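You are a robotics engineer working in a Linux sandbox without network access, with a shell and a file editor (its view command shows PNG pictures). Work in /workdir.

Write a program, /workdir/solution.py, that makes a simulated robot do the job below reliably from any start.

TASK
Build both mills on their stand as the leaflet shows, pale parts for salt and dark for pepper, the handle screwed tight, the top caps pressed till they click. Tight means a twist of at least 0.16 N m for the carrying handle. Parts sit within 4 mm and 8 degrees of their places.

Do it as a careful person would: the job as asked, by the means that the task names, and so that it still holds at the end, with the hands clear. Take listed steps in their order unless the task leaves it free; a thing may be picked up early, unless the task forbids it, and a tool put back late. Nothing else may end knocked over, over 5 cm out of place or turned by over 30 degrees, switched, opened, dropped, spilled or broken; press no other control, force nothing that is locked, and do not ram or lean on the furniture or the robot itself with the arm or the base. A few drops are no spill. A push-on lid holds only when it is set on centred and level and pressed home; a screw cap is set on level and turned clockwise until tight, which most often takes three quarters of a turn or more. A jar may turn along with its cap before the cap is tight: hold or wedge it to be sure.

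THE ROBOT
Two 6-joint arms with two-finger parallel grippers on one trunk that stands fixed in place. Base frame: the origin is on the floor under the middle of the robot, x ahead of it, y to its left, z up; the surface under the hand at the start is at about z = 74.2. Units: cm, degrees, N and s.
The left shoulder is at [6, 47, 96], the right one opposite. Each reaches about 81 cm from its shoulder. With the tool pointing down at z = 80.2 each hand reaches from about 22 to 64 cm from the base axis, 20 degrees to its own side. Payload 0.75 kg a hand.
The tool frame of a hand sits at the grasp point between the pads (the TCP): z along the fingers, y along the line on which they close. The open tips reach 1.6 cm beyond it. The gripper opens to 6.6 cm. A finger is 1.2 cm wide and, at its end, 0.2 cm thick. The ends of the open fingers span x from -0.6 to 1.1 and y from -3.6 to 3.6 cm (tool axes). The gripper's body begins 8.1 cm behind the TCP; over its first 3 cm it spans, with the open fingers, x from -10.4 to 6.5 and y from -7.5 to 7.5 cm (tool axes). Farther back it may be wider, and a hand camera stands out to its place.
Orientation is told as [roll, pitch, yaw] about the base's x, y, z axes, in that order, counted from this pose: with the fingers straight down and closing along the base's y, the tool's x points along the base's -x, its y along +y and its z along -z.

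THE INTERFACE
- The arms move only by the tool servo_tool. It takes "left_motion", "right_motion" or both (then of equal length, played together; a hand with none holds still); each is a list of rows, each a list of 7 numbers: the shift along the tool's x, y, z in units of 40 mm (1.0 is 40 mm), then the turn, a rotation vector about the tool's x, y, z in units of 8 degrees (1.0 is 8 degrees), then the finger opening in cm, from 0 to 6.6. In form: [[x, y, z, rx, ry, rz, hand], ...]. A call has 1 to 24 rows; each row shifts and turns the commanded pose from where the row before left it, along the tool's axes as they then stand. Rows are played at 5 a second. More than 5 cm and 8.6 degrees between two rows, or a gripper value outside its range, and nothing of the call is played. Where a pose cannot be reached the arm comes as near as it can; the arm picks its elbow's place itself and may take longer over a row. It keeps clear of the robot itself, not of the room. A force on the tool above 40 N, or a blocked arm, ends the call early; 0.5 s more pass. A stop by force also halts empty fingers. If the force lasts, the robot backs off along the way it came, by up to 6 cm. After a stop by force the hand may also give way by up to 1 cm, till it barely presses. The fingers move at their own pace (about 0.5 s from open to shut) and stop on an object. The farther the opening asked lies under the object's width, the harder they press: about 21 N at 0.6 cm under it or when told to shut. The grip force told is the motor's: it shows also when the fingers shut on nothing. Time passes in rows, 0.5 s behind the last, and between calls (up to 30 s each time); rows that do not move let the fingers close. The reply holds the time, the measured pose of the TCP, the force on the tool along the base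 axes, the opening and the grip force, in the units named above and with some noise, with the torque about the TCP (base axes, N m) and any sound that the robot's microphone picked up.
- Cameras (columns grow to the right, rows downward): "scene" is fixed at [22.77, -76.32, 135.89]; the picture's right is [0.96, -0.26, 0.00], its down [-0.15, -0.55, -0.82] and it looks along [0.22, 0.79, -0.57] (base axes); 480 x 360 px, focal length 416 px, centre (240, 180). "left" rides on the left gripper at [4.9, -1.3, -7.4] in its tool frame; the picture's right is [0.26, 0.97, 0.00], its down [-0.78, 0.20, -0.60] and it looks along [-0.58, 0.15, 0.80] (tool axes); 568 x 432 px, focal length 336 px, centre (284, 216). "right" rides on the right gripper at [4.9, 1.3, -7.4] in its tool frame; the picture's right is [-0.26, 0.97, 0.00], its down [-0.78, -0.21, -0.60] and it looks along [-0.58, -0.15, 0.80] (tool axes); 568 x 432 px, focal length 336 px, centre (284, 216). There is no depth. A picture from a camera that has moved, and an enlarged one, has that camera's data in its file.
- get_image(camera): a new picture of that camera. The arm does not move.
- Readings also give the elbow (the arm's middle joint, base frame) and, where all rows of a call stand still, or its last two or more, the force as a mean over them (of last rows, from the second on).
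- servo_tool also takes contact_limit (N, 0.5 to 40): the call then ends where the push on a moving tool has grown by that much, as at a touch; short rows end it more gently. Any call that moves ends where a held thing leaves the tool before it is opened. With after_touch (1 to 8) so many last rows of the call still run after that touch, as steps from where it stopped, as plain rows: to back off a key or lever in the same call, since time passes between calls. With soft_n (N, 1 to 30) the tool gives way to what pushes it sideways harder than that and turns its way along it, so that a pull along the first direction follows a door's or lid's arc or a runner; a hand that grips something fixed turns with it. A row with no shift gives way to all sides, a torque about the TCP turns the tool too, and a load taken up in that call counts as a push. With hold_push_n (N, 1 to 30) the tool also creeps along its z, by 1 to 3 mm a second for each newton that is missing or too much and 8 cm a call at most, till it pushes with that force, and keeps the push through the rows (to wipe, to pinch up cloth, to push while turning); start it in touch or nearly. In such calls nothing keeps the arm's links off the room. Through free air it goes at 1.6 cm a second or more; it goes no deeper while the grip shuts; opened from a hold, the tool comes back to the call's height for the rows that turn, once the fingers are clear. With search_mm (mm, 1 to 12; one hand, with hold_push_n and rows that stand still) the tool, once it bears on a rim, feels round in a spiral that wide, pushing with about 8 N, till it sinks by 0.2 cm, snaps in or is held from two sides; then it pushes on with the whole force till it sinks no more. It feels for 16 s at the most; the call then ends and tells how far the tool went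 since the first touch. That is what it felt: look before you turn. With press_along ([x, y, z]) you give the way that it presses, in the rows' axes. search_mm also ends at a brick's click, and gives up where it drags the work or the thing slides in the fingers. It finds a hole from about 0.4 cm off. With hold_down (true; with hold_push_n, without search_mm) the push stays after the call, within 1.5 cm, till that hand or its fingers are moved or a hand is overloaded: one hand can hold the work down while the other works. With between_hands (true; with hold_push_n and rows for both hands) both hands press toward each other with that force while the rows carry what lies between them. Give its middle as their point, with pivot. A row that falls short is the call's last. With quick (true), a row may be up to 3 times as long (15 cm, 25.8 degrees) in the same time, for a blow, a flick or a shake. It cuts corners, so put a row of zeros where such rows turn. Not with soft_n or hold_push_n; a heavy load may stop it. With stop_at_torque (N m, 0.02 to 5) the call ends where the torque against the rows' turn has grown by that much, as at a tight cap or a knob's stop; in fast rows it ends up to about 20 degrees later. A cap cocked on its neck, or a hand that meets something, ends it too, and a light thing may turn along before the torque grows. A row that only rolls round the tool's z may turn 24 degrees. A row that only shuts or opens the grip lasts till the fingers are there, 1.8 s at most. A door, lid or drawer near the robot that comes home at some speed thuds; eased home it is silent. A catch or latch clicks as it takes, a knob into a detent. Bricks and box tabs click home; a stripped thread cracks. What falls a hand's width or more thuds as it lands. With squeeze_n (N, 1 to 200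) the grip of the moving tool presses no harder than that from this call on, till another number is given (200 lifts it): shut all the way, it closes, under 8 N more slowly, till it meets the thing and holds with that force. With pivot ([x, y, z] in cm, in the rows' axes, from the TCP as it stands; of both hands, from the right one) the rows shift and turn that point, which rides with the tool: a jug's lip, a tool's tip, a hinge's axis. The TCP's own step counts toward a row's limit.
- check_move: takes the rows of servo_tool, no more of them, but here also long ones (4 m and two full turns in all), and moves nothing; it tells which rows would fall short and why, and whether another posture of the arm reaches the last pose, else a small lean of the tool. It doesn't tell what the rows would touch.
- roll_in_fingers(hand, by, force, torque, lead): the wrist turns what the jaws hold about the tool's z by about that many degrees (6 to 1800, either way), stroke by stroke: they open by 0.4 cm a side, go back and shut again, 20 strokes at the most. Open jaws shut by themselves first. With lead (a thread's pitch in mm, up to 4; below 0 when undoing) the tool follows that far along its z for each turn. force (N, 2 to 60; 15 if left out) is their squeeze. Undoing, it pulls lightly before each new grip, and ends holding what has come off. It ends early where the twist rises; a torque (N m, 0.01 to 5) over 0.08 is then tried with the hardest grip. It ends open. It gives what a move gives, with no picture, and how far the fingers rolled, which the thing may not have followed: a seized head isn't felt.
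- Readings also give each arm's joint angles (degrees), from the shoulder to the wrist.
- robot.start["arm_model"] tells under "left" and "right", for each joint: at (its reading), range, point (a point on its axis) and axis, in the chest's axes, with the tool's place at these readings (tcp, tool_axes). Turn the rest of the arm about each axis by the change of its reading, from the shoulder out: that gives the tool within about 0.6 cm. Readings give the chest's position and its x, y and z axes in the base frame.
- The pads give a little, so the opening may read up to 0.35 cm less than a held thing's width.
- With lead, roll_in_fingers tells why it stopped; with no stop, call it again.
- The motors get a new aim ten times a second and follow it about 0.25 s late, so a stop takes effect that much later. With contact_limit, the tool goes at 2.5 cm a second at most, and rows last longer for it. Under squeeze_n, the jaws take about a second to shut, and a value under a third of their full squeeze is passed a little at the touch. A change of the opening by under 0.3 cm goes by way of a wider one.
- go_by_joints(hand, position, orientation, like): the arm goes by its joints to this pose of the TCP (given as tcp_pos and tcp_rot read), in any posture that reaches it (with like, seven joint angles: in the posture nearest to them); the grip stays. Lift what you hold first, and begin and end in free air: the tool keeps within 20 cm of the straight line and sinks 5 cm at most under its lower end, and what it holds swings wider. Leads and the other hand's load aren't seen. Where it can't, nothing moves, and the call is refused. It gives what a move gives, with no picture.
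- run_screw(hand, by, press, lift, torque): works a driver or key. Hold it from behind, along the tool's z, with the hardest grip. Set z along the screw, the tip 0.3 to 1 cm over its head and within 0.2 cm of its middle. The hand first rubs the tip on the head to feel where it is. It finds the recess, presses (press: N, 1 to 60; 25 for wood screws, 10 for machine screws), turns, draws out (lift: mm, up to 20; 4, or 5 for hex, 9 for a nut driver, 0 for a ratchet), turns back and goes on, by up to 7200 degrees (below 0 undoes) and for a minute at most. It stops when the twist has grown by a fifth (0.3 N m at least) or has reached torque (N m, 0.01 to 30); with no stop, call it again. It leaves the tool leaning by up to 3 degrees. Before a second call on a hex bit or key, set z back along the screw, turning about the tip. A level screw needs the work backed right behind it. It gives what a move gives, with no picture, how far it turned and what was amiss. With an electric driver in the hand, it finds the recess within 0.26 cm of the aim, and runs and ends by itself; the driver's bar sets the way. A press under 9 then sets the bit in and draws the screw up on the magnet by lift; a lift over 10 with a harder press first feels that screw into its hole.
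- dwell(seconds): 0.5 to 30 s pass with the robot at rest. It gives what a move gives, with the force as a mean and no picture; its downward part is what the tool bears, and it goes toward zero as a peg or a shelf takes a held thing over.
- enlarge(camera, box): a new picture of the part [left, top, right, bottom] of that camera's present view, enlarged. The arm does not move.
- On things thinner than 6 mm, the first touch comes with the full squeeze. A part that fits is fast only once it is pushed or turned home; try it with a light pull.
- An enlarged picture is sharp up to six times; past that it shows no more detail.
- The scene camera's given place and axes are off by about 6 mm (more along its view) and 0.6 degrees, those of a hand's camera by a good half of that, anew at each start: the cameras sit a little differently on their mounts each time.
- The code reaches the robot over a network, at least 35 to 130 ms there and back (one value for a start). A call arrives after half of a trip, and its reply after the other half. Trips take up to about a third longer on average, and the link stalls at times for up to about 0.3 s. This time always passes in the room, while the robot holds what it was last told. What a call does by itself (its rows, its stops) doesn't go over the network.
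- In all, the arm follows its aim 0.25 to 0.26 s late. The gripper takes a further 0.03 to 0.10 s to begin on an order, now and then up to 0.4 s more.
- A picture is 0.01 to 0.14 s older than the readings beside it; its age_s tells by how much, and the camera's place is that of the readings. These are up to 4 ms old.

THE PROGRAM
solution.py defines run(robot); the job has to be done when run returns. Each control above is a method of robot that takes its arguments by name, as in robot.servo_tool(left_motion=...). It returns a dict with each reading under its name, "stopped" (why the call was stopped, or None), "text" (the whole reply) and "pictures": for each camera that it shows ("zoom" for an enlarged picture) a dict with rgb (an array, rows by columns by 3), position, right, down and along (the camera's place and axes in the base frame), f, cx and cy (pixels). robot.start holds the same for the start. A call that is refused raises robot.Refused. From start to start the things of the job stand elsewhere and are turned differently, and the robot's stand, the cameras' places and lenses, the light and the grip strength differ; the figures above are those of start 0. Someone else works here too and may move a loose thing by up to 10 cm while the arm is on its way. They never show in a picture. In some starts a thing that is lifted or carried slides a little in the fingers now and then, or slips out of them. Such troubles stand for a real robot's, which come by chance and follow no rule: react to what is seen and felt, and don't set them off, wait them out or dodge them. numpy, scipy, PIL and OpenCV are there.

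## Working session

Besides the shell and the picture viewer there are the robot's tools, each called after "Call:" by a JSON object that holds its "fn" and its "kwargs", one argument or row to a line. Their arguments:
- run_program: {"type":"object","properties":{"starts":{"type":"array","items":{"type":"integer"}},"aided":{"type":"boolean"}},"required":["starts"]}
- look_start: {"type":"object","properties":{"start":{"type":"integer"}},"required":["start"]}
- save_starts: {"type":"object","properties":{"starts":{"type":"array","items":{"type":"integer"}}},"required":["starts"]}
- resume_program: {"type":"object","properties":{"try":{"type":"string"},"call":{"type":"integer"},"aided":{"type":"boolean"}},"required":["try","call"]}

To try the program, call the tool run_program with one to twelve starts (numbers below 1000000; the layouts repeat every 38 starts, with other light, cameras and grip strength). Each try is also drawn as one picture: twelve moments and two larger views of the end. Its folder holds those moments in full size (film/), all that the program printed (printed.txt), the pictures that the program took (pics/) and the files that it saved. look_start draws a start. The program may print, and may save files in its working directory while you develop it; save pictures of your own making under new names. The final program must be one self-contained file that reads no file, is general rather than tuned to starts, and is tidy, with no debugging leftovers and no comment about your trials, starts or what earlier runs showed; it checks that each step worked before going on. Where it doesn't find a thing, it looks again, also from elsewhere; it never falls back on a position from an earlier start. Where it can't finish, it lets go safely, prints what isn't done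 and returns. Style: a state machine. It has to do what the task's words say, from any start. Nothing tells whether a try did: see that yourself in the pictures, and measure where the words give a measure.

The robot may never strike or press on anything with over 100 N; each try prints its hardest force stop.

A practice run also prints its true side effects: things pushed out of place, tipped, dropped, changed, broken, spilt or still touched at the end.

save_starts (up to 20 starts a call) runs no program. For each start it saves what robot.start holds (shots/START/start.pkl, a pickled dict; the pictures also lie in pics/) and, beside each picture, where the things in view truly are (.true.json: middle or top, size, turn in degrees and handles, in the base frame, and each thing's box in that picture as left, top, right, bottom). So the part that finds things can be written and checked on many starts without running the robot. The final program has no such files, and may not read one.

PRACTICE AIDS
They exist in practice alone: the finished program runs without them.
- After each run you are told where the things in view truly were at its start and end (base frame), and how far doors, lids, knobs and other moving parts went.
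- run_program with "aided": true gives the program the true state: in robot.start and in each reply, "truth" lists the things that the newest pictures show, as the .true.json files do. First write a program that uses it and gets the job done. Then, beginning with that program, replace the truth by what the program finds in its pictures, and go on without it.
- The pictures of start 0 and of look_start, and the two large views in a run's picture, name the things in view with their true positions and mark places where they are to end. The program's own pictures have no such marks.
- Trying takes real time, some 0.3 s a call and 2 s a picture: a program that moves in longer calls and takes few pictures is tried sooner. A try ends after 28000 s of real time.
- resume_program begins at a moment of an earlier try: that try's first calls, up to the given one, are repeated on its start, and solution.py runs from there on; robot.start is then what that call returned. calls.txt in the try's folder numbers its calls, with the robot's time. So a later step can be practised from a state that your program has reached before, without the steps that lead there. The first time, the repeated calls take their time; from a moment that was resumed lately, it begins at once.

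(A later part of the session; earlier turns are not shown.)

```bash
cd /workdir && ls -la . src exp && wc -l src/*.py exp/*.py && cat src/a_base.py src/b_shapes.py
```

```text
.:
total 200
drwxr-xr-x  9 agent agent  4096 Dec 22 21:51 .
drwxr-xr-x 22 root  root   4096 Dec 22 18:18 ..
-rw-r--r--  1 agent agent   295 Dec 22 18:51 build.py
-rw-r--r--  1 agent agent  3215 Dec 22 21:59 dev.py
drwxr-xr-x  2 agent agent  4096 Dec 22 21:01 exp
-rw-r--r--  1 agent agent  1506 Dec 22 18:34 lib0.py
-rw-r--r--  1 agent agent   673 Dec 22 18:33 mont.py
drwxr-xr-x  2 agent agent  4096 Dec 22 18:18 pics
drwxr-xr-x 25 agent agent  4096 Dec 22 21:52 runs
drwxr-xr-x 40 agent agent  4096 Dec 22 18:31 shots
-rw-r--r--  1 agent agent 69849 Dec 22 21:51 solution.py
drwxr-xr-x  2 agent agent  4096 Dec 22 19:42 src
drwxr-xr-x  3 agent agent  4096 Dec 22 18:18 start0
-rw-r--r--  1 agent agent   920 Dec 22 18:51 t1.py
-rw-r--r--  1 agent agent  3287 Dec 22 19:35 t10.py
-rw-r--r--  1 agent agent  2178 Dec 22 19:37 t11.py
-rw-r--r--  1 agent agent   815 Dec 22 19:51 t12.py
-rw-r--r--  1 agent agent  2031 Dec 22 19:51 t13.py
-rw-r--r--  1 agent agent  2003 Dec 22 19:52 t14.py
-rw-r--r--  1 agent agent   599 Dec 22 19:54 t15.py
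-rw-r--r--  1 agent agent   776 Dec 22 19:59 t16.py
-rw-r--r--  1 agent agent  1118 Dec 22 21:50 t17.py
-rw-r--r--  1 agent agent  1845 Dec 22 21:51 t18.py
-rw-r--r--  1 agent agent  2394 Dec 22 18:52 t2.py
-rw-r--r--  1 agent agent   730 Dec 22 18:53 t3.py
-rw-r--r--  1 agent agent  1381 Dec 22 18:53 t4.py
-rw-r--r--  1 agent agent  2881 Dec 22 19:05 t5.py
-rw-r--r--  1 agent agent  1393 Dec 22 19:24 t6.py
-rw-r--r--  1 agent agent   638 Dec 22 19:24 t7.py
-rw-r--r--  1 agent agent   665 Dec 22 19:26 t8.py
-rw-r--r--  1 agent agent   923 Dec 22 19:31 t9.py
drwxr-xr-x  3 agent agent  4096 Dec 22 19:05 tmp

exp:
total 36
drwxr-xr-x 2 agent agent 4096 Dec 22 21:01 .
drwxr-xr-x 9 agent agent 4096 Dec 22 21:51 ..
-rw-r--r-- 1 agent agent 2114 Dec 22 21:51 aided.py
-rw-r--r-- 1 agent agent 4697 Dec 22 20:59 debug.py
-rw-r--r-- 1 agent agent 1641 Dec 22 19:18 fric.py
-rw-r--r-- 1 agent agent 1755 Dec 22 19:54 fric2.py
-rw-r--r-- 1 agent agent 1684 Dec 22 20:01 r1.py
-rw-r--r-- 1 agent agent 2689 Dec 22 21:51 r2.py

src:
total 80
drwxr-xr-x 2 agent agent  4096 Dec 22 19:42 .
drwxr-xr-x 9 agent agent  4096 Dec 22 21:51 ..
-rw-r--r-- 1 agent agent  1742 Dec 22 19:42 a_base.py
-rw-r--r-- 1 agent agent  9694 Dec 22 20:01 b_shapes.py
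-rw-r--r-- 1 agent agent 15492 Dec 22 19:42 c_vision.py
-rw-r--r-- 1 agent agent  3088 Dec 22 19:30 d_kin.py
-rw-r--r-- 1 agent agent 12550 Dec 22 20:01 e_arm.py
-rw-r--r-- 1 agent agent  5563 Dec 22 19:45 f_plan.py
-rw-r--r-- 1 agent agent 12214 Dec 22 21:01 h_job.py
   68 src/a_base.py
  180 src/b_shapes.py
  307 src/c_vision.py
   67 src/d_kin.py
  253 src/e_arm.py
  130 src/f_plan.py
  267 src/h_job.py
   31 exp/aided.py
   69 exp/debug.py
   28 exp/fric.py
   28 exp/fric2.py
   31 exp/r1.py
   44 exp/r2.py
 1503 total
from collections import namedtuple
from itertools import product

import cv2
import numpy as np
from scipy.spatial.distance import cdist
from scipy.spatial.transform import Rotation

UP = np.array([0.0, 0.0, 1.0])
TABLE = 74.15

norm = np.linalg.norm


def unit(v):
    return v / np.maximum(norm(v, axis=-1, keepdims=True), 1e-9)


def turn(rotvec):
    return cv2.Rodrigues(np.asarray(rotvec, float))[0]


def rotvec(R):
    return Rotation.from_matrix(R).as_rotvec()


def turn_z(degrees):
    return turn(UP * np.radians(degrees))


def swing(a, b):
    """The shortest rotation vector that takes direction a to direction b."""
    axis = np.cross(a, b)
    return unit(axis) * np.arctan2(norm(axis), a @ b)


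class Pose:
    """A rigid placement: rotation matrix R and origin p."""

    def __init__(self, p=(0, 0, 0), R=None):
        self.p = np.array(p, float)
        self.R = np.eye(3) if R is None else np.array(R, float)

    def __matmul__(self, other):
        return Pose(self.p + self.R @ other.p, self.R @ other.R)

    def inv(self):
        return Pose(-self.R.T @ self.p, self.R.T)

    def out(self, points):
        return np.asarray(points, float) @ self.R.T + self.p

    def into(self, points):
        return (np.asarray(points, float) - self.p) @ self.R

    def moved(self, step):
        """Shifted by step[:3] and turned about its origin by step[3:], in outer axes."""
        return Pose(self.p + step[:3], turn(step[3:]) @ self.R if len(step) > 3 else self.R)

    def minus(self, other):
        return np.r_[self.p - other.p, rotvec(self.R @ other.R.T)]

    def towards(self, other, share):
        return self.moved(other.minus(self) * share)

    @property
    def axis(self):
        return self.R[:, 2]


# --------------------------------------------------------------------------------------
# Shapes of the kit's parts, in cm
# --------------------------------------------------------------------------------------

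class Lathe:
    """A turned surface. Its profile (radius, height, is it a sharp edge) has the solid on its left."""

    def __init__(self, profile, at=(0, 0, 0), opaque=True):
        profile = np.array(profile, float)
        self.r, self.z, self.sharp = profile[:, 0], profile[:, 1], profile[:, 2] > 0
        self.at, self.opaque = np.array(at, float), opaque
        self.normal = unit(np.c_[np.diff(self.z), -np.diff(self.r)])

    def edges(self, eye, step):
        """Points and tangents of the creases and outlines that face the eye."""
        eye = eye - self.at
        far, bearing = np.hypot(eye[0], eye[1]), np.arctan2(eye[1], eye[0])
        points, tangents = [], []
        for i, (r, z) in enumerate(zip(self.r, self.z)):
            if r < 0.05:
                continue
            count = int(np.clip(2 * np.pi * r / step, 10, 72))
            a = (np.arange(count) + 0.5) * 2 * np.pi / count
            sides = self.normal[max(i - 1, 0):i + 1]
            facing = sides[:, :1] * (far * np.cos(a) - r) + sides[:, 1:] * (eye[2] - z) > 0
            keep = facing.any(0) & (self.sharp[i] | ~facing.all(0))
            if not self.opaque and self.sharp[i]:
                keep[:] = True
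            a = a[keep] + bearing
            points.append(np.c_[r * np.cos(a), r * np.sin(a), np.full(len(a), z)])
            tangents.append(np.c_[-np.sin(a), np.cos(a), np.zeros(len(a))])
        for i, (nr, nz) in enumerate(self.normal):
            cosine = (self.r[i] - nz * (eye[2] - self.z[i]) / nr) / far if nr > 0.05 else 2
            if abs(cosine) >= 1:
                continue
            dr, dz = self.r[i + 1] - self.r[i], self.z[i + 1] - self.z[i]
            count = int(np.clip(round(np.hypot(dr, dz) / step), 0, 40))
            t = (np.arange(count) + 0.5) / max(count, 1)
            for a in (bearing + np.arccos(cosine), bearing - np.arccos(cosine)):
                r = self.r[i] + dr * t
                points.append(np.c_[r * np.cos(a), r * np.sin(a), self.z[i] + dz * t])
                tangents.append(np.tile([dr * np.cos(a), dr * np.sin(a), dz], (count, 1)))
        return np.vstack(points) + self.at, np.vstack(tangents)

    def hides(self, points, eye):
        if not self.opaque:
            return np.zeros(len(points), bool)
        p, d = points - self.at, unit(eye - points)
        reach = norm(eye - points, axis=1)[:, None]
        r0, z0 = self.r[:-1] - 0.02 * self.normal[:, 0], self.z[:-1] - 0.02 * self.normal[:, 1]
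        dr, dz = np.diff(self.r), np.diff(self.z)
        dz = np.where(np.abs(dz) < 1e-3, 1e-3, dz)
        slope = dr / dz
        r_here, r_rate = r0 + slope * (p[:, 2:] - z0), slope * d[:, 2:]
        a = (d[:, :2] ** 2).sum(1)[:, None] - r_rate ** 2 + 1e-12
        b = (d[:, :2] * p[:, :2]).sum(1)[:, None] - r_here * r_rate
        c = (p[:, :2] ** 2).sum(1)[:, None] - r_here ** 2
        root = b * b - a * c
        hit = np.zeros(root.shape, bool)
        for sign in (-1, 1):
            t = (-b + sign * np.sqrt(np.maximum(root, 0))) / a
            share = (p[:, 2:] + t * d[:, 2:] - z0) / dz
            hit |= (root > 0) & (t > 0.12) & (t < reach) & (share > 0) & (share < 1)
        return hit.any(1)


class Block:
    """A box with round pockets (x, y, radius) in its top."""

    def __init__(self, low, high, pockets=()):
        self.low, self.high, self.pockets = np.array(low, float), np.array(high, float), pockets

    def edges(self, eye, step):
        points, tangents = [np.zeros((0, 3))], [np.zeros((0, 3))]
        ends = np.array([self.low, self.high])
        facing = np.array([eye < self.low, eye > self.high])
        for k in range(3):
            i, j = (k + 1) % 3, (k + 2) % 3
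            count = int(min((self.high[k] - self.low[k]) / step, 40))
            for a, b in np.ndindex(2, 2):
                on_floor = (i == 2 and a == 0) or (j == 2 and b == 0)
                if count and (facing[a, i] or facing[b, j]) and not on_floor:
                    line = np.empty((count, 3))
                    line[:, i], line[:, j] = ends[a, i], ends[b, j]
                    line[:, k] = np.linspace(self.low[k], self.high[k], count + 2)[1:-1]
                    points.append(line)
                    tangents.append(np.tile(np.eye(3)[k], (count, 1)))
        return np.vstack(points), np.vstack(tangents)

    def hides(self, points, eye):
        d = eye - points + 1e-9
        t0, t1 = (self.low + 0.04 - points) / d, (self.high - 0.04 - points) / d
        enter, leave = np.minimum(t0, t1).max(1), np.maximum(t0, t1).min(1)
        hit = (enter < leave) & (leave > 0) & (enter < 1) & (self.high[2] - self.low[2] > 0.1)
        at_top = points + d * (self.high[2] - points[:, 2:]) / d[:, 2:]
        for x, y, radius in self.pockets:
            hit &= np.hypot(at_top[:, 0] - x, at_top[:, 1] - y) > radius + 0.02
        return hit


class Wires:
    """Straight edges that hide nothing."""

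    def __init__(self, ends):
        self.ends = np.array(ends, float)

    def edges(self, eye, step):
        lines = [np.linspace(a, b, int(norm(b - a) / step) + 3)[1:-1] for a, b in self.ends]
        return np.vstack(lines), np.vstack([np.tile(line[-1] - line[0], (len(line), 1)) for line in lines])

    def hides(self, points, eye):
        return np.zeros(len(points), bool)


class Shape:
    """What a thing looks like (pieces) and the room it takes (bulk: radius, from, to, and for slabs half x, half y)."""

    def __init__(self, pieces, bulk):
        self.pieces, self.bulk = pieces, np.array([(*b, 0, 0)[:5] for b in bulk], float)
        self.radius, self.height = (self.bulk[:, 0] + norm(self.bulk[:, 3:], axis=1)).max(), self.bulk[:, 2].max()

    def distance(self, points):
        radius, bottom, top = self.bulk[:, :3].T
        out = norm(np.maximum(np.abs(points[:, None, :2]) - self.bulk[:, 3:], 0), axis=2) - radius
        over = np.maximum(bottom - points[:, 2:], points[:, 2:] - top)
        return (np.hypot(np.maximum(out, 0), np.maximum(over, 0)) + np.minimum(np.maximum(out, over), 0)).min(1)

    def spheres(self):
        return np.array([(0, 0, z, radius) for radius, bottom, top in self.bulk[:, :3]
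                         for z in np.linspace(bottom, top, int((top - bottom) / max(radius, 1)) + 3)[1:-1]])

    def edges(self, eye, step):
        found = [piece.edges(eye, step) for piece in self.pieces]
        return np.vstack([f[0] for f in found]), np.vstack([f[1] for f in found])

    def hides(self, points, eye):
        return np.any([piece.hides(points, eye) for piece in self.pieces], axis=0)


def turned(profile, bulk, opaque=True):
    return Shape([Lathe(profile, opaque=opaque)], bulk)


def pocketed(length, width, top, floor, pockets):
    return [Block((-length / 2, -width / 2, 0), (length / 2, width / 2, top), pockets)] + [
        Lathe([(r + 1, top, 0), (r, top, 1), (r, floor, 1), (0, floor, 0)], (x, y, 0), False) for x, y, r in pockets]


STAND_TOP, SEAT_FLOOR, SEAT_X, SEAT_Y = 2.2, 1.6, 7.5, 0.85
RACK_TOP, RACK_FLOOR, RACK_PITCH = 1.8, 0.6, 6.0

SHAPES = {
    "foot": turned([(0, 0, 0), (2.5, 0, 0), (2.6, 0.15, 0), (2.6, 1.8, 1), (2.42, 1.8, 1), (2.3, 1.68, 1), (2.3, 0.4, 0),
                    (1.6, 0.4, 0), (1.6, 1.3, 1), (1.48, 1.3, 0), (1.4, 1.2, 1), (1.4, 0.4, 0), (0, 0.4, 0)], [(2.6, 0, 1.8)]),
    "spindle": turned([(0, 0, 0), (1.3, 0, 0), (1.3, 1.0, 0), (0.78, 2.4, 1), (0.3, 2.4, 0), (0.3, 13.45, 0),
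                       (0.18, 13.6, 0), (0, 13.6, 0)], [(1.3, 0, 2.4), (0.3, 2.4, 13.6)]),
    "spring": turned([(0.55, 0, 0), (0.68, 0, 0), (0.68, 1.96, 1), (0.55, 1.96, 1), (0.55, 0, 0)], [(0.7, 0, 2.0)]),
    "ring": turned([(1.75, 0, 0), (2.2, 0, 0), (2.2, 2.65, 1), (2.05, 2.8, 0), (1.75, 2.8, 1), (1.75, 0, 0)],
                   [(2.2, 0, 2.8)]),
    "barrel": turned([(2.35, 0, 1), (2.6, 0, 1), (2.6, 7.0, 1), (2.35, 7.0, 1), (2.35, 0, 0)], [(2.6, 0, 7.0)], False),
    "collar": turned([(0.4, 0, 0), (2.2, 0, 0), (2.2, 0.6, 0), (2.6, 0.6, 0), (2.6, 1.58, 1), (0.4, 1.6, 1), (0.4, 0, 0)],
                     [(2.6, 0, 1.6)]),
    "head": turned([(0.4, 0, 0), (2.3, 0, 0), (2.6, 0.5, 0), (2.7, 1.2, 0), (2.7, 1.9, 0), (2.4, 2.7, 0), (1.8, 3.2, 0),
                    (0.4, 3.2, 1), (0.4, 0, 0)], [(2.7, 0, 3.2)]),
    "cap": turned([(0, 0, 0), (0.85, 0, 0), (0.85, 1.3, 1), (0.5, 1.7, 1), (0, 1.7, 0)], [(0.85, 0, 1.7)]),
    "handle": turned([(0, 0, 0), (1.4, 0, 0), (1.4, 1.5, 1), (1.1, 1.8, 1), (0.45, 1.8, 0), (0.45, 13.5, 0), (1.1, 13.5, 0),
                      (1.5, 13.9, 0), (1.5, 16.1, 1), (1.1, 16.5, 0), (0, 16.5, 0)],
                     [(1.4, 0, 1.8), (0.45, 1.8, 13.5), (1.5, 13.5, 16.5)]),
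    "stand": Shape(pocketed(22.4, 9.5, STAND_TOP, SEAT_FLOOR, [(x, SEAT_Y, 2.73) for x in (-SEAT_X, SEAT_X)])
                   + [Block((x - 3.05, -4.25, STAND_TOP), (x + 3.05, -2.45, STAND_TOP + 0.03)) for x in (-SEAT_X, SEAT_X)]
                   + [Lathe([(0.4, STAND_TOP, 0), (0.4, 3.8, 0), (0.28, 4.0, 1), (0, 4.0, 0)], at=(0, SEAT_Y, 0))],
                   [(0.3, 0, STAND_TOP, 10.9, 4.45), (1.25, STAND_TOP, 4.0)]),
    "rack": Shape(pocketed(17.0, 4.4, RACK_TOP, RACK_FLOOR, [(k * RACK_PITCH, 0, 1.45) for k in (-1, 0, 1)]),
                  [(0.3, 0, RACK_TOP, 8.2, 1.9)]),
    "open fingers": Shape([Wires([np.array(line) * [1, side, 1] for side in (-1, 1) for line in (
        [(0.84, 3.54, 1.6), (1.49, 4.81, -1.5)], [(-0.14, 3.3, 1.6), (-1.56, 3.68, -2.5)],
        [(0.95, 3.3, 1.6), (-0.1, 3.3, 1.6)])])], [(5.0, 0, 1.0)]),
}
```

```bash
cd /workdir && cat src/c_vision.py
```

```text
# --------------------------------------------------------------------------------------
# Fitting shapes and cameras to the edges in pictures
# --------------------------------------------------------------------------------------

class Frame:
    """A pose that is known relative to a parent frame."""

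    def __init__(self, local=Pose(), parent=None):
        self.local, self.parent = local, parent

    @property
    def pose(self):
        return self.parent.pose @ self.local if self.parent else self.local

    def lineage(self):
        return [self] + (self.parent.lineage() if self.parent else [])

    def twists(self):
        """How each of the six numbers of `local` moves space: shift at the origin, and spin."""
        axes = (self.parent.pose.R if self.parent else np.eye(3)).T
        return np.block([[axes, 0 * axes], [np.cross(self.pose.p, axes), axes]]).T


class Thing(Frame):
    def __init__(self, kind, local, parent=None):
        super().__init__(local, parent)
        self.kind, self.shape, self.mill = kind, SHAPES[kind], None

    @property
    def middle(self):
        return self.pose.out(UP * self.shape.height / 2)

    @property
    def top(self):
        return self.pose.out(UP * self.shape.height)


class Picture:
    """An image and the frame of its camera; `blind` marks where the robot is in the way."""

    def __init__(self, data, camera):
        self.rgb, self.f = np.asarray(data["rgb"], np.uint8), float(data["f"])
        self.centre = np.array([data["cx"], data["cy"]]) - 0.5
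        self.camera, self.pose = camera, camera.pose
        self.size = np.array(self.rgb.shape[1::-1])
        self.blind = np.zeros(self.rgb.shape[:2], np.uint8)
        self.tone = cv2.GaussianBlur(np.log(self.rgb.astype(np.float32) + 30), (0, 0), 0.8)
        self.ridges = {}

    def cover(self, corners, margin):
        """Mark the image of a convex body as blind."""
        q = self.pose.into(corners + margin * np.sign(corners - corners.mean(0)))
        near, far = q[q[:, 2] <= 0.5], q[q[:, 2] > 0.5]
        if len(far):
            share = (far[:, None, 2:] - 0.5) / (far[:, None, 2:] - near[:, 2:])
            q = np.vstack([far, (far[:, None] + share * (near - far[:, None])).reshape(-1, 3)])
            uv = np.clip(self.centre + self.f * q[:, :2] / q[:, 2:], -30000, 30000)
            cv2.fillConvexPoly(self.blind, cv2.convexHull(np.round(uv).astype(np.int32)), 1)

    def project(self, points):
        q = self.pose.into(points)
        return self.centre + self.f * q[..., :2] / np.maximum(q[..., 2:], 0.1), q[..., 2]

    def ray(self, pixels):
        q = (np.asarray(pixels, float) - self.centre) / self.f
        return unit(np.concatenate([q, np.ones(q.shape[:-1] + (1,))], -1) @ self.pose.R.T)

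    def shows(self, points, margin=3):
        uv, depth = self.project(points)
        inside = (depth > 1) & (uv > margin).all(-1) & (uv < self.size - 1 - margin).all(-1)
        ij = np.clip(np.round(uv), 0, self.size - 1).astype(int)
        return inside & (self.blind[ij[..., 1], ij[..., 0]] == 0)

    def sample(self, image, uv):
        uv = np.asarray(uv, np.float32)
        return cv2.remap(image, uv[..., 0], uv[..., 1], cv2.INTER_LINEAR, borderMode=cv2.BORDER_REPLICATE)

    def ridge_maps(self, blur):
        """For eight directions, how much more edge there is at each pixel than round about."""
        if blur not in self.ridges:
            gx, gy = (cv2.Sobel(self.tone, cv2.CV_32F, *order, scale=1 / 8) for order in ((1, 0), (0, 1)))
            xx, xy, yy = (gx * gx).mean(2), (gx * gy).mean(2), (gy * gy).mean(2)
            strength, angle = np.sqrt(xx + yy), 0.5 * np.arctan2(2 * xy, xx - yy)
            grid = np.dstack(np.meshgrid(np.arange(self.size[0]), np.arange(self.size[1])))
            across = np.dstack([np.cos(angle), np.sin(angle)])
            crest = np.maximum(self.sample(strength, grid + across), self.sample(strength, grid - across)) <= strength
            strength = crest * (self.blind == 0) * strength ** 2 / (strength ** 2 + EDGE ** 2)
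            maps = []
            for k in range(8):
                lines = (strength * np.cos(angle - k * np.pi / 8) ** 16).astype(np.float32)
                near = np.minimum(cv2.GaussianBlur(lines, (0, 0), blur) * 2.5 * blur, 1)
                maps.append(near - cv2.blur(near, (int(6 * blur) * 2 + 1,) * 2))
            self.ridges[blur] = np.array(maps)
        return self.ridges[blur]


EDGE = 0.016


class Outline:
    """The edges of one thing that a picture should show."""

    def __init__(self, picture, thing, others=(), spacing=5.0):
        self.picture, self.thing = picture, thing
        eye, pose = picture.pose.p, thing.pose
        step = max(spacing * norm(thing.middle - eye) / picture.f, 0.06)
        local, tangents = thing.shape.edges(pose.into(eye), step)
        points = pose.out(local)
        seen = picture.shows(points)
        for other in [thing] + [other for other in others if other is not thing]:
            if seen.any() and in_line(eye, thing, other):
                place = other.pose
                seen[seen] = ~other.shape.hides(place.into(points[seen]), place.into(eye))
        self.points, tangents = points[seen], unit(tangents[seen]) @ pose.R.T
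        self.uv, self.depth = picture.project(self.points)
        self.slack = np.hypot(0.6, 0.015 * picture.f / self.depth)
        self.along = unit(picture.project(self.points + 0.01 * tangents)[0] - self.uv)
        self.across = self.along[:, ::-1] * [1, -1]

    def __len__(self):
        return len(self.points)

    def peaks(self, reach):
        """Offsets (pixels) and weights of the picture's edges across each point."""
        t = np.arange(-reach - 2, reach + 3)
        line = self.uv[:, None] + t[None, :, None] * self.across[:, None]
        tone = sum(self.picture.sample(self.picture.tone, line + k * self.along[:, None]) for k in (-1.5, 0, 1.5)) / 3
        slope = np.sqrt(((tone[:, 2:] - tone[:, :-2]) ** 2).mean(2)) / 2
        left, mid, right = slope[:, :-2], slope[:, 1:-1], slope[:, 2:]
        weight = np.where((mid > left) & (mid >= right), mid ** 2 / (mid ** 2 + EDGE ** 2), 0)
        weight *= self.picture.sample(self.picture.blind, line[:, 2:-2]) == 0
        offset = t[2:-2] + np.clip(0.5 * (right - left) / np.maximum(2 * mid - left - right, 1e-9), -0.5, 0.5)
        return offset, weight * (0.5 + 0.5 * mid / (mid.max(1, keepdims=True) + 1e-9))

    def pull(self):
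        """How far each point goes across its edge (pixels) per cm that it moves."""
        pose = self.picture.pose
        q = pose.into(self.points)
        slope = np.c_[self.across, -(self.across * q[:, :2]).sum(1) / q[:, 2]] * self.picture.f / q[:, 2:]
        return slope @ pose.R.T

    def support(self):
        """The share of the points that lie on an edge of the picture."""
        if not len(self):
            return 0.0
        offset, weight = self.peaks(4)
        return float((weight * np.exp(-0.5 * (offset / (1.6 * self.slack[:, None])) ** 2)).max(1).mean())


def in_line(eye, thing, other):
    a, b = thing.middle - eye, other.middle - eye
    size_a, size_b = (np.hypot(t.shape.radius, t.shape.height / 2) for t in (thing, other))
    if norm(a) < size_a or norm(b) < size_b:
        return True
    return unit(a) @ unit(b) > np.cos(np.arcsin(size_a / norm(a)) + np.arcsin(size_b / norm(b)))


def shift_scores(picture, uv, across, reach, blur, weights=None):
    """The edge evidence for the points when all are shifted alike, by up to `reach` pixels."""
    maps = picture.ridge_maps(blur)
    bins = np.round(np.arctan2(across[:, 1], across[:, 0]) * 8 / np.pi).astype(int) % 8
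    weights = np.ones(len(uv)) if weights is None else weights
    scores = np.zeros((2 * reach + 1, 2 * reach + 1), np.float32)
    width, height = picture.size
    for (u, v), k, w in zip(np.round(uv).astype(int).tolist(), bins, weights):
        u0, u1, v0, v1 = max(u - reach, 0), min(u + reach + 1, width), max(v - reach, 0), min(v + reach + 1, height)
        if u0 < u1 and v0 < v1:
            scores[v0 - v + reach:v1 - v + reach, u0 - u + reach:u1 - u + reach] += w * maps[k, v0:v1, u0:u1]
    return scores / max(weights.sum(), 1e-9)


def deviations(xy, z, tilt, yaw):
    """A covariance from standard deviations in cm and degrees."""
    return np.diag(np.r_[xy, xy, z, np.radians([tilt, tilt, yaw])] ** 2)


class Belief:
    """One Gaussian over all uncertain frames: joint offsets, cameras and things."""

    def __init__(self):
        self.span, self.P = {}, np.zeros((0, 0))

    def loosen(self, frame, covariance, keep=1.0):
        """Add doubt about a frame; with keep=0, forget what was known of it."""
        if frame not in self.span:
            self.span[frame] = slice(len(self.P), len(self.P) + 6)
            self.P = np.pad(self.P, (0, 6))
        span = self.span[frame]
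        self.P[span] *= keep
        self.P[:, span] *= keep
        self.P[span, span] += covariance

    def saved(self):
        return {frame: frame.local for frame in self.span}, self.P.copy()

    def restore(self, saved):
        for frame, local in saved[0].items():
            frame.local = local
        self.P[:len(saved[1]), :len(saved[1])] = saved[1]

    def links(self, frame, other):
        """The state's columns that move `frame` relative to `other`, and their twists."""
        mine, theirs = frame.lineage(), other.lineage() if other else []
        chain = [(f, 1) for f in mine if f not in theirs] + [(f, -1) for f in theirs if f not in mine]
        chain = [(f, sign) for f, sign in chain if f in self.span]
        columns = np.array([i for f, _ in chain for i in range(self.span[f].start, self.span[f].stop)], int)
        return columns, np.hstack([np.zeros((6, 0))] + [sign * f.twists() for f, sign in chain])

    def spread(self, frame, other, point):
        """The covariance of a point of `frame`, as seen from `other`."""
        columns, twists = self.links(frame, other)
        moves = twists[:3] + np.cross(twists[3:].T, point).T
        return moves @ self.P[np.ix_(columns, columns)] @ moves.T

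    def blur(self, outline, frame, other):
        """By how many pixels an outline may be off through the doubt between two frames."""
        spread = self.spread(frame, other, outline.points.mean(0))
        axes = outline.picture.pose.R[:, :2]
        return np.sqrt(np.linalg.eigvalsh(axes.T @ spread @ axes)[-1] + 1e-9) * outline.picture.f / outline.depth.mean()

    def fit(self, pictures, things, others=()):
        """Update the belief so that the things' outlines lie on the pictures' edges."""
        start, gone = self.saved()[0], np.zeros(len(self.P))
        for stage in (self.seek_together, self.seek_singly, 3.0, 1.7, 1.0):
            views = []
            for picture in pictures:
                picture.pose = picture.camera.pose
                outlines = (Outline(picture, thing, list(things) + list(others)) for thing in things)
                views.append([outline for outline in outlines if len(outline) > 5])
            outlines = sum(views, [])
            if not outlines:
                return
            if callable(stage):
                shifts = [shift for view in views if view for shift in stage(view)]
                if not any(shift.any() for shift in shifts):
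                    continue
                edges, widths = [(shift[:, None], np.ones((len(shift), 1))) for shift in shifts], [100.0]
            else:
                edges = [o.peaks(int(min(3 * stage * o.slack.max() + 2, 60))) for o in outlines]
                widths = stage * np.geomspace(1.2, 0.7, 5)
            gone, normal = self.solve(outlines, edges, widths, gone)
            for frame, span in self.span.items():
                frame.local = start[frame].moved(gone[span])
        self.P -= self.P @ np.linalg.solve(np.eye(len(gone)) + normal @ self.P, normal @ self.P)
        self.P = (self.P + self.P.T) / 2
        for picture in pictures:
            picture.pose = picture.camera.pose

    def solve(self, outlines, edges, widths, gone):
        """The most likely state, each outline point being drawn softly to the edges near it."""
        rows = []
        for outline in outlines:
            columns, twists = self.links(outline.thing, outline.picture.camera)
            pull = outline.pull()
            rows.append((columns, np.c_[pull, np.cross(outline.points, pull)] @ twists))
        total = gone
        for width in widths:
            normal, right = np.zeros_like(self.P), np.zeros(len(gone))
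            for outline, (offset, weight), (columns, jacobian) in zip(outlines, edges, rows):
                miss = offset - (jacobian @ (total - gone)[columns])[:, None]
                near = weight * np.exp(-0.5 * (miss / (width * 1.5 * outline.slack[:, None])) ** 2)
                found = near.sum(1)
                aim = (near * offset).sum(1) / (found + 1e-12) + jacobian @ gone[columns]
                w = found / (found + 0.25) / (outline.slack ** 2 * np.clip(width, 1, 3) * (1 + len(found) / 25))
                normal[np.ix_(columns, columns)] += jacobian.T @ (jacobian * w[:, None])
                right[columns] += jacobian.T @ (w * aim)
            total = self.P @ np.linalg.solve(np.eye(len(gone)) + normal @ self.P, right)
        return total, normal

    def seek_together(self, outlines):
        """Offsets across the outlines from shifting and rolling those of the standing things alike."""
        picture = outlines[0].picture
        loose = [o for o in outlines if o.thing.parent not in picture.camera.lineage()] or outlines
        blur = np.median([self.blur(o, o.thing, picture.camera) for o in loose])
        if blur < 2.5:
            return [np.zeros(len(o)) for o in outlines]
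        uv, across = np.vstack([o.uv for o in loose]), np.vstack([o.across for o in loose])
        weights = np.concatenate([np.full(len(o), (len(o) + 25) ** -0.5) for o in loose])
        middle, every = uv.mean(0), len(uv) // 500 + 1
        step = 2.5 / norm(uv - middle, axis=1).mean()
        count = int(min(1.5 * blur / picture.f, 0.12) / step)
        tries = []
        for roll in np.arange(-count, count + 1) * step:
            spin = turn(UP * roll)[:2, :2]
            rolled = middle + (uv - middle) @ spin
            tries.append((*best_shift(picture, rolled[::every], across[::every], blur, weights[::every]), spin))
        _, shift, spin = max(tries, key=lambda t: t[0])
        return [((middle + (o.uv - middle) @ spin + shift - o.uv) * o.across).sum(1) * (o in loose) for o in outlines]

    def seek_singly(self, outlines):
        """Offsets across the outlines from shifting each doubtful thing by itself."""
        offsets = []
        for o in outlines:
            blur = min(self.blur(o, o.thing, other) for other in (o.thing.parent, o.picture.camera))
            offsets.append(o.across @ (best_shift(o.picture, o.uv, o.across, blur)[1] if blur > 2.5 else np.zeros(2)))
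        return offsets


def best_shift(picture, uv, across, blur, weights=None):
    """The score and the size of the shift that puts points on edges, if `blur` pixels are to be expected."""
    reach = int(min(3 * blur + 2, 110))
    steps = np.arange(-reach, reach + 1)
    scores = shift_scores(picture, uv, across, reach, 2.0, weights) - 0.008 * (steps[:, None] ** 2 + steps ** 2) / blur ** 2
    v, u = np.unravel_index(scores.argmax(), scores.shape)
    return scores[v, u], steps[[u, v]].astype(float)
```

```bash
cd /workdir && cat src/d_kin.py src/e_arm.py
```

```text
# --------------------------------------------------------------------------------------
# The arm's kinematics
# --------------------------------------------------------------------------------------

DOWNWARD = np.diag([-1.0, 1.0, -1.0])


def turn_y(angle):
    c, s = np.cos(angle), np.sin(angle)
    return np.array([[c, 0, s], [0, 1, 0], [-s, 0, c]])


def leaning(heading, lean):
    """Tool axes with the jaws level and the fingers pointing `lean` degrees up from down, towards `heading`."""
    return turn_z(heading) @ turn_y(-np.radians(lean)) @ DOWNWARD


class Kinematics:
    """Waist, shoulder, elbow and a ball wrist; angles in radians, signed alike for both arms."""

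    def __init__(self, model, chest):
        points, self.sign = np.array(model["point"]), np.sign(model["axis"][0][2])
        self.shoulder = points[1] + chest
        self.upper, self.fore = norm(points[3] - points[1]), norm(points[5] - points[3])
        self.hand = norm(model["tcp"] - points[5])
        self.crank = np.arccos((points[3] - points[1])[2] / self.upper) - np.radians(model["at"][1])
        self.low, self.high = np.sort([self.angles(r) for r in np.array(model["range"]).T], axis=0)

    def angles(self, reading):
        return np.radians(np.delete(reading, 2)) * [self.sign, 1, 1, self.sign, 1, self.sign]

    def chain(self, q):
        """The tool's pose, and a point and the axis of each joint."""
        waist = turn(UP * q[0])
        elbow = self.shoulder + self.upper * waist @ turn_y(q[1] + self.crank)[:, 2]
        fore = waist @ turn_y(q[1] + q[2]) @ turn(UP * q[3])
        wrist = elbow + self.fore * fore[:, 2]
        R = fore @ turn_y(q[4]) @ turn(UP * q[5])
        points = np.array([self.shoulder, self.shoulder, elbow, wrist, wrist, wrist])
        axes = np.array([UP, waist[:, 1], waist[:, 1], fore[:, 2], fore[:, 1], R[:, 2]])
        return Pose(wrist + self.hand * R[:, 2], R), points, axes

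    def pose(self, q):
        return self.chain(q)[0]

    def jacobian(self, q):
        tool, points, axes = self.chain(q)
        return np.c_[np.cross(axes, tool.p - points), axes].T

    def slack(self, pose):
        """How much farther the wrist could reach, in cm."""
        return self.upper + self.fore - norm(pose.p - self.hand * pose.axis - self.shoulder)

    def solve(self, pose):
        """The joint angles for a pose, with the wrist bent the usual way; None if out of reach."""
        to_wrist = pose.p - self.hand * pose.axis - self.shoulder
        far = norm(to_wrist)
        if not 12 < far < self.upper + self.fore:
            return None
        bend = np.arccos((far ** 2 - self.upper ** 2 - self.fore ** 2) / (2 * self.upper * self.fore))
        rise = np.arccos(to_wrist[2] / far) - np.arcsin(self.fore * np.sin(bend) / far)
        q = np.array([np.arctan2(to_wrist[1], to_wrist[0]), rise - self.crank, bend + self.crank, 0, 0, 0])
        W = (turn(UP * q[0]) @ turn_y(q[1] + q[2])).T @ pose.R
        q[3:] = np.arctan2(W[1, 2], W[0, 2]), np.arccos(np.clip(W[2, 2], -1, 1)), np.arctan2(W[2, 1], -W[2, 0])
        return q


# --------------------------------------------------------------------------------------
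# The robot: its shape, its soft joints and its cameras
# --------------------------------------------------------------------------------------

OPEN = 6.6


def frustum(front, back):
    """Corners of a body between two rectangles (z, x from, x to, y from, y to) in tool axes."""
    return np.array([(x, y, z) for z, x0, x1, y0, y1 in (front, back) for x in (x0, x1) for y in (y0, y1)])


def filled(corners, largest):
    """Spheres (x, y, z, radius) that fill such a body."""
    spheres, length, depth = [], corners[0, 2] - corners[4, 2], 0.0
    while depth < length:
        low, high = (corners[i] + (corners[i + 4] - corners[i]) * depth / length for i in (0, 3))
        radius = np.clip((high - low)[:2].min() / 2, 0.15, largest)
        inset = np.clip(depth, 0.8 * radius, length - 0.8 * radius)
        xs, ys = (np.linspace(a + 0.8 * radius, b - 0.8 * radius, max(int(np.ceil((b - a) / (1.7 * radius) - 0.2)), 1))
                  for a, b in zip(low[:2], high[:2]))
        spheres += [(x, y, corners[0, 2] - inset, radius) for x in xs for y in ys]
        depth = inset + max(1.4 * radius, 0.4) if inset < length - 0.8 * radius else length
    return np.array(spheres)


FINGER = [frustum((1.6, -0.15, 1.0, 0.0, 0.22), (-4.6, -2.4, 2.4, 0.1, 2.8)),
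          frustum((-4.6, -2.9, 2.9, -0.1, 3.3), (-7.0, -3.0, 3.0, -0.1, 3.8))]
BODY = [frustum((-7.0, -3.7, 3.3, -7.8, 7.8), (-10.7, -4.2, 3.3, -7.8, 7.8)),
        frustum((-9.4, -11.5, -6.3, -2.9, 2.9), (-13.8, -11.5, -6.3, -2.9, 2.9)),
        frustum((-10.7, -6.3, -3.0, -1.6, 1.6), (-13.5, -6.3, -3.0, -1.6, 1.6)),
        frustum((-10.7, -3.3, 3.3, -3.3, 3.3), (-23.0, -3.3, 3.3, -3.3, 3.3))]
FINGER_SPHERES = np.vstack([filled(FINGER[0], 0.8), filled(FINGER[1], 1.2)])
BODY_SPHERES = np.vstack([filled(piece, size) for piece, size in zip(BODY, (1.3, 1.4, 1.4, 3.9))])
LINK_RADIUS, LENS_RADIUS = 4.0, 1.5

FRICTION = np.radians([0.1, 0.95, 0.3, 0.06, 0.15, 0.02])
OFFSET_DOUBT = np.diag(np.radians([1.0, 1.0, 1.2, 3.0, 3.0, 3.0]) ** 2)
DRIFT_DOUBT = deviations(0.08, 0.08, 0.2, 0.2)
MOUNT_DOUBT = deviations(0.27, 0.38, 0.35, 0.35)


class Offsets:
    def __init__(self, angles):
        self.angles = angles

    def moved(self, step):
        return Offsets(self.angles + step)


class Joints(Frame):
    """The tool's pose from the joint readings q and their unknown offsets."""

    def __init__(self, kinematics, q):
        super().__init__(Offsets(np.zeros(6)))
        self.kinematics, self.q = kinematics, q

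    @property
    def pose(self):
        return self.kinematics.pose(self.q + self.local.angles)

    def twists(self):
        _, points, axes = self.kinematics.chain(self.q + self.local.angles)
        return np.c_[np.cross(points, axes), axes].T


def camera_pose(data):
    u, _, v = np.linalg.svd(np.c_[data["right"], data["down"], data["along"]])
    return Pose(data["position"], u @ v)


class Arm:
    """One arm. Postures are true joint angles; `aim` is what its motors were last told."""

    def __init__(self, side, start, belief):
        self.side, self.belief, self.sign = side, belief, 1 if side == "left" else -1
        self.kinematics = Kinematics(start["arm_model"][side], np.array(start["chest position"]))
        self.joints = Joints(self.kinematics, self.kinematics.angles(start[side + "_joint angles"]))
        self.tool = Frame(parent=self.joints)
        self.opening, self.held = OPEN, None
        belief.loosen(self.joints, OFFSET_DOUBT)
        belief.loosen(self.tool, DRIFT_DOUBT)
        self.read(start)
        self.aim = self.joints.q.copy()
        self.camera = Frame(self.tool.pose.inv() @ camera_pose(start["pictures"][side]), self.tool)
        belief.loosen(self.camera, MOUNT_DOUBT)

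    def read(self, reply):
        q = self.kinematics.angles(reply[self.side + "_joint angles"])
        q += np.linalg.pinv(self.kinematics.jacobian(q)[:3]) @ (reply[self.side + "_tcp_pos"] - self.kinematics.pose(q).p)
        keep = np.exp(-max(norm(q - self.joints.q) - 0.005, 0) / 0.8)
        self.tool.local = Pose().towards(self.tool.local, keep)
        self.belief.loosen(self.tool, DRIFT_DOUBT * (1 - keep ** 2), keep)
        self.joints.q, self.width = q, reply[self.side + "_width"]

    @property
    def posture(self):
        return self.joints.q + self.joints.local.angles

    def posture_for(self, pose, least_bend=9.0):
        """The posture that puts the tool at a pose, or None if it is too near a limit or a straight wrist."""
        q = self.kinematics.solve(pose @ self.tool.local.inv())
        if q is None:
            return None
        read = np.degrees(q - self.joints.local.angles)
        inside = (read > np.degrees(self.kinematics.low) + 8).all() and (read < np.degrees(self.kinematics.high) - 8).all()
        return q if inside and read[4] > least_bend and read[2] > 26 and abs(read[3]) < 150 else None

    def spheres(self, q=None, width=None):
        """The room that the arm takes: finger spheres first."""
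        tool, points, _ = self.kinematics.chain(self.posture if q is None else q)
        finger = FINGER_SPHERES + [0, (self.width if width is None else width) / 2, 0, 0]
        lens = np.r_[self.camera.local.p + [0.3, 0, -0.8], LENS_RADIUS]
        hand = np.vstack([finger, finger * [1, -1, 1, 1], lens, BODY_SPHERES])
        hand[:, :3] = (tool @ self.tool.local).out(hand[:, :3])
        links = np.vstack([np.linspace(points[i], points[i + 1], 8)[1:] for i in (1, 2)])
        return np.vstack([hand, np.c_[links, np.full(len(links), LINK_RADIUS)]])

    def load(self, q):
        """The room that the held thing takes."""
        if not self.held:
            return np.zeros((0, 4))
        spheres = self.held.shape.spheres()
        return np.c_[(self.kinematics.pose(q) @ self.tool.local @ self.held.local).out(spheres[:, :3]), spheres[:, 3]]

    def cover(self, picture):
        """Mark where this arm is in a picture's way."""
        tool, points, _ = self.kinematics.chain(self.posture)
        own = picture.camera is self.camera
        doubt = np.sqrt(np.trace(self.belief.spread(self.tool, picture.camera, tool.p)) / 3)
        pieces = [(piece + [0, self.width / 2, 0]) * [1, side, 1] for piece in FINGER for side in (1, -1)]
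        if not own:
            pieces += BODY + [frustum((1.2, -1.2, 1.2, -1.2, 1.2), (-1.2, -1.2, 1.2, -1.2, 1.2)) + self.camera.local.p + [0.3, 0, -0.8]]
            box = frustum((1, -1, 1, -1, 1), (-1, -1, 1, -1, 1)) * LINK_RADIUS * 0.75
            for i in (1, 2):
                picture.cover(np.vstack([points[i] + box, points[i + 1] + box]), 0)
        for piece in pieces:
            picture.cover(self.tool.pose.out(piece), 0.03 + min(doubt, 0.5))

    def sag(self, q):
        """How far the shoulder's aim must lie above its reading to carry the arm."""
        reach = norm((self.kinematics.pose(q).p - self.kinematics.shoulder)[:2])
        return np.radians([0, -0.026 * (reach - 33), 0, 0, 0, 0])

    def rows(self, postures):
        """Rows that lead through the postures, each joint aimed past its friction."""
        last, rows = self.joints.q, []
        lag = self.aim - last - self.sag(last)
        command = self.kinematics.pose(self.aim)
        self.sliding = np.zeros(6)
        for q in np.array(postures) - self.joints.local.angles:
            way, urge = np.sign(q - last), np.minimum(np.abs(q - last) / np.radians(0.06), 1)
            lag = lag + urge * (way * np.clip(way * lag, FRICTION, FRICTION + np.radians(0.8)) - lag)
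            self.sliding = np.where(urge == 1, way, self.sliding)
            self.aim, last = q + self.sag(q) + lag, q
            target = self.kinematics.pose(self.aim)
            count = int(max(norm(target.p - command.p) / 4.6, np.degrees(norm(target.minus(command)[3:])) / 8)) + 1
            for k in range(count):
                step = command.towards(target, 1 / (count - k))
                rows.append([*(command.into(step.p) / 4).tolist(), *(np.degrees(rotvec(command.R.T @ step.R)) / 8).tolist(), self.opening])
                command = step
        return rows

    def anchor(self, before):
        """A joint that has just slid trails its aim by its friction: keep the reckoned aim in step with that."""
        q = self.joints.q
        slid = (q - before) * self.sliding > np.radians(0.2)
        trust = min(0.3 + 2 * norm(q - before), 0.7)
        self.aim = self.aim + trust * slid * (q + self.sag(q) + self.sliding * FRICTION - self.aim)


def eased(start, end, pace, arm):
    """Postures from one to another, about `pace` cm apart at the tool."""
    a, b = arm.kinematics.pose(start), arm.kinematics.pose(end)
    size = max(norm(b.p - a.p), np.degrees(norm(b.minus(a)[3:])) / 2.2, np.degrees(np.abs(end - start).max()) / 4)
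    count = int(size / pace) + 1
    share = np.linspace(0, 1, count + 1 + (count > 2))[1:, None]
    return list(start + (end - start) * (share + (3 * share ** 2 - 2 * share ** 3 - share) * 0.4))


class Rig:
    """The robot as a whole, and what is believed about it."""

    def __init__(self, robot):
        self.robot, self.belief = robot, Belief()
        self.arms = [Arm(side, robot.start, self.belief) for side in ("left", "right")]
        self.scene = Frame(camera_pose(robot.start["pictures"]["scene"]))
        self.belief.loosen(self.scene, deviations(0.7, 0.7, 0.6, 0.6))
        self.cameras = {self.scene: "scene", **{arm.camera: arm.side for arm in self.arms}}
        self.reply = robot.start

    def other(self, arm):
        return self.arms[arm is self.arms[0]]

    def note(self, reply):
        self.reply = reply
        for arm in self.arms:
            arm.read(reply)
        return reply

    def rest(self):
        return self.note(self.robot.dwell(seconds=0.5))

    def play(self, arm, postures, touching=False, **options):
        """Move an arm through postures; tells whether it got through without a stop."""
        before, rows = arm.joints.q, arm.rows(postures)
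        for chunk in np.array_split(rows, (len(rows) + 23) // 24):
            if self.note(self.robot.servo_tool(**{arm.side + "_motion": chunk.tolist()}, **options))["stopped"]:
                arm.aim = arm.joints.q.copy()
                return False
        if not touching:
            arm.anchor(before)
        return True

    def grip(self, arm, opening, **options):
        arm.opening = float(opening)
        self.note(self.robot.servo_tool(**{arm.side + "_motion": [[0.0] * 6 + [arm.opening]] * 3}, **options))

    def settle(self, arm, goal, point=np.zeros(3), across=0.1, height=0.2, tries=5):
        """Nudge the tool till a point of it lies within these distances of where `goal` puts it."""
        for attempt in range(tries + 1):
            tool = arm.tool.pose
            miss = np.r_[goal.out(point) - tool.out(point), goal.minus(tool)[3:]]
            done = norm(miss[:2]) < across and abs(miss[2]) < height and np.degrees(norm(miss[3:5])) < 1.0
            if done or attempt == tries:
                return done
            twists = arm.joints.twists()
            moves = np.vstack([twists[:3] + np.cross(twists[3:].T, tool.out(point)).T, twists[3:]])
            care = 1 / np.r_[across, across, height, np.radians([1.0, 1.0, 3.0])]
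            reluctance = np.diag(1 / np.radians([2.0, 0.7, 1.2, 6.0, 3.0, 6.0]))
            step = np.linalg.lstsq(np.vstack([moves * care[:, None], reluctance]), np.r_[miss * care, np.zeros(6)], rcond=None)[0]
            self.play(arm, [arm.posture + step / 2, arm.posture + step])

    def look(self, camera, focus=None, size=0.0):
        """A new picture; with a focus, enlarged to show about `size` cm to each side of that point."""
        name = self.cameras[camera]
        whole = self.robot.start["pictures"][name]
        frame = np.array(np.shape(whole["rgb"])[1::-1])
        half = frame / 2
        if focus is not None:
            q = camera.pose.into(focus)
            half = half * np.clip(size * whole["f"] / q[2] / half[1], 1 / 6, 1)
        if half[0] > 0.45 * frame[0]:
            data = self.robot.get_image(camera=name)["pictures"][name]
        else:
            middle = np.clip(np.array([whole["cx"], whole["cy"]]) + whole["f"] * q[:2] / q[2], half, frame - half)
            data = self.robot.enlarge(camera=name, box=np.r_[middle - half, middle + half].tolist())["pictures"]["zoom"]
        picture = Picture(data, camera)
        for arm in self.arms:
            arm.cover(picture)
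        return picture
```

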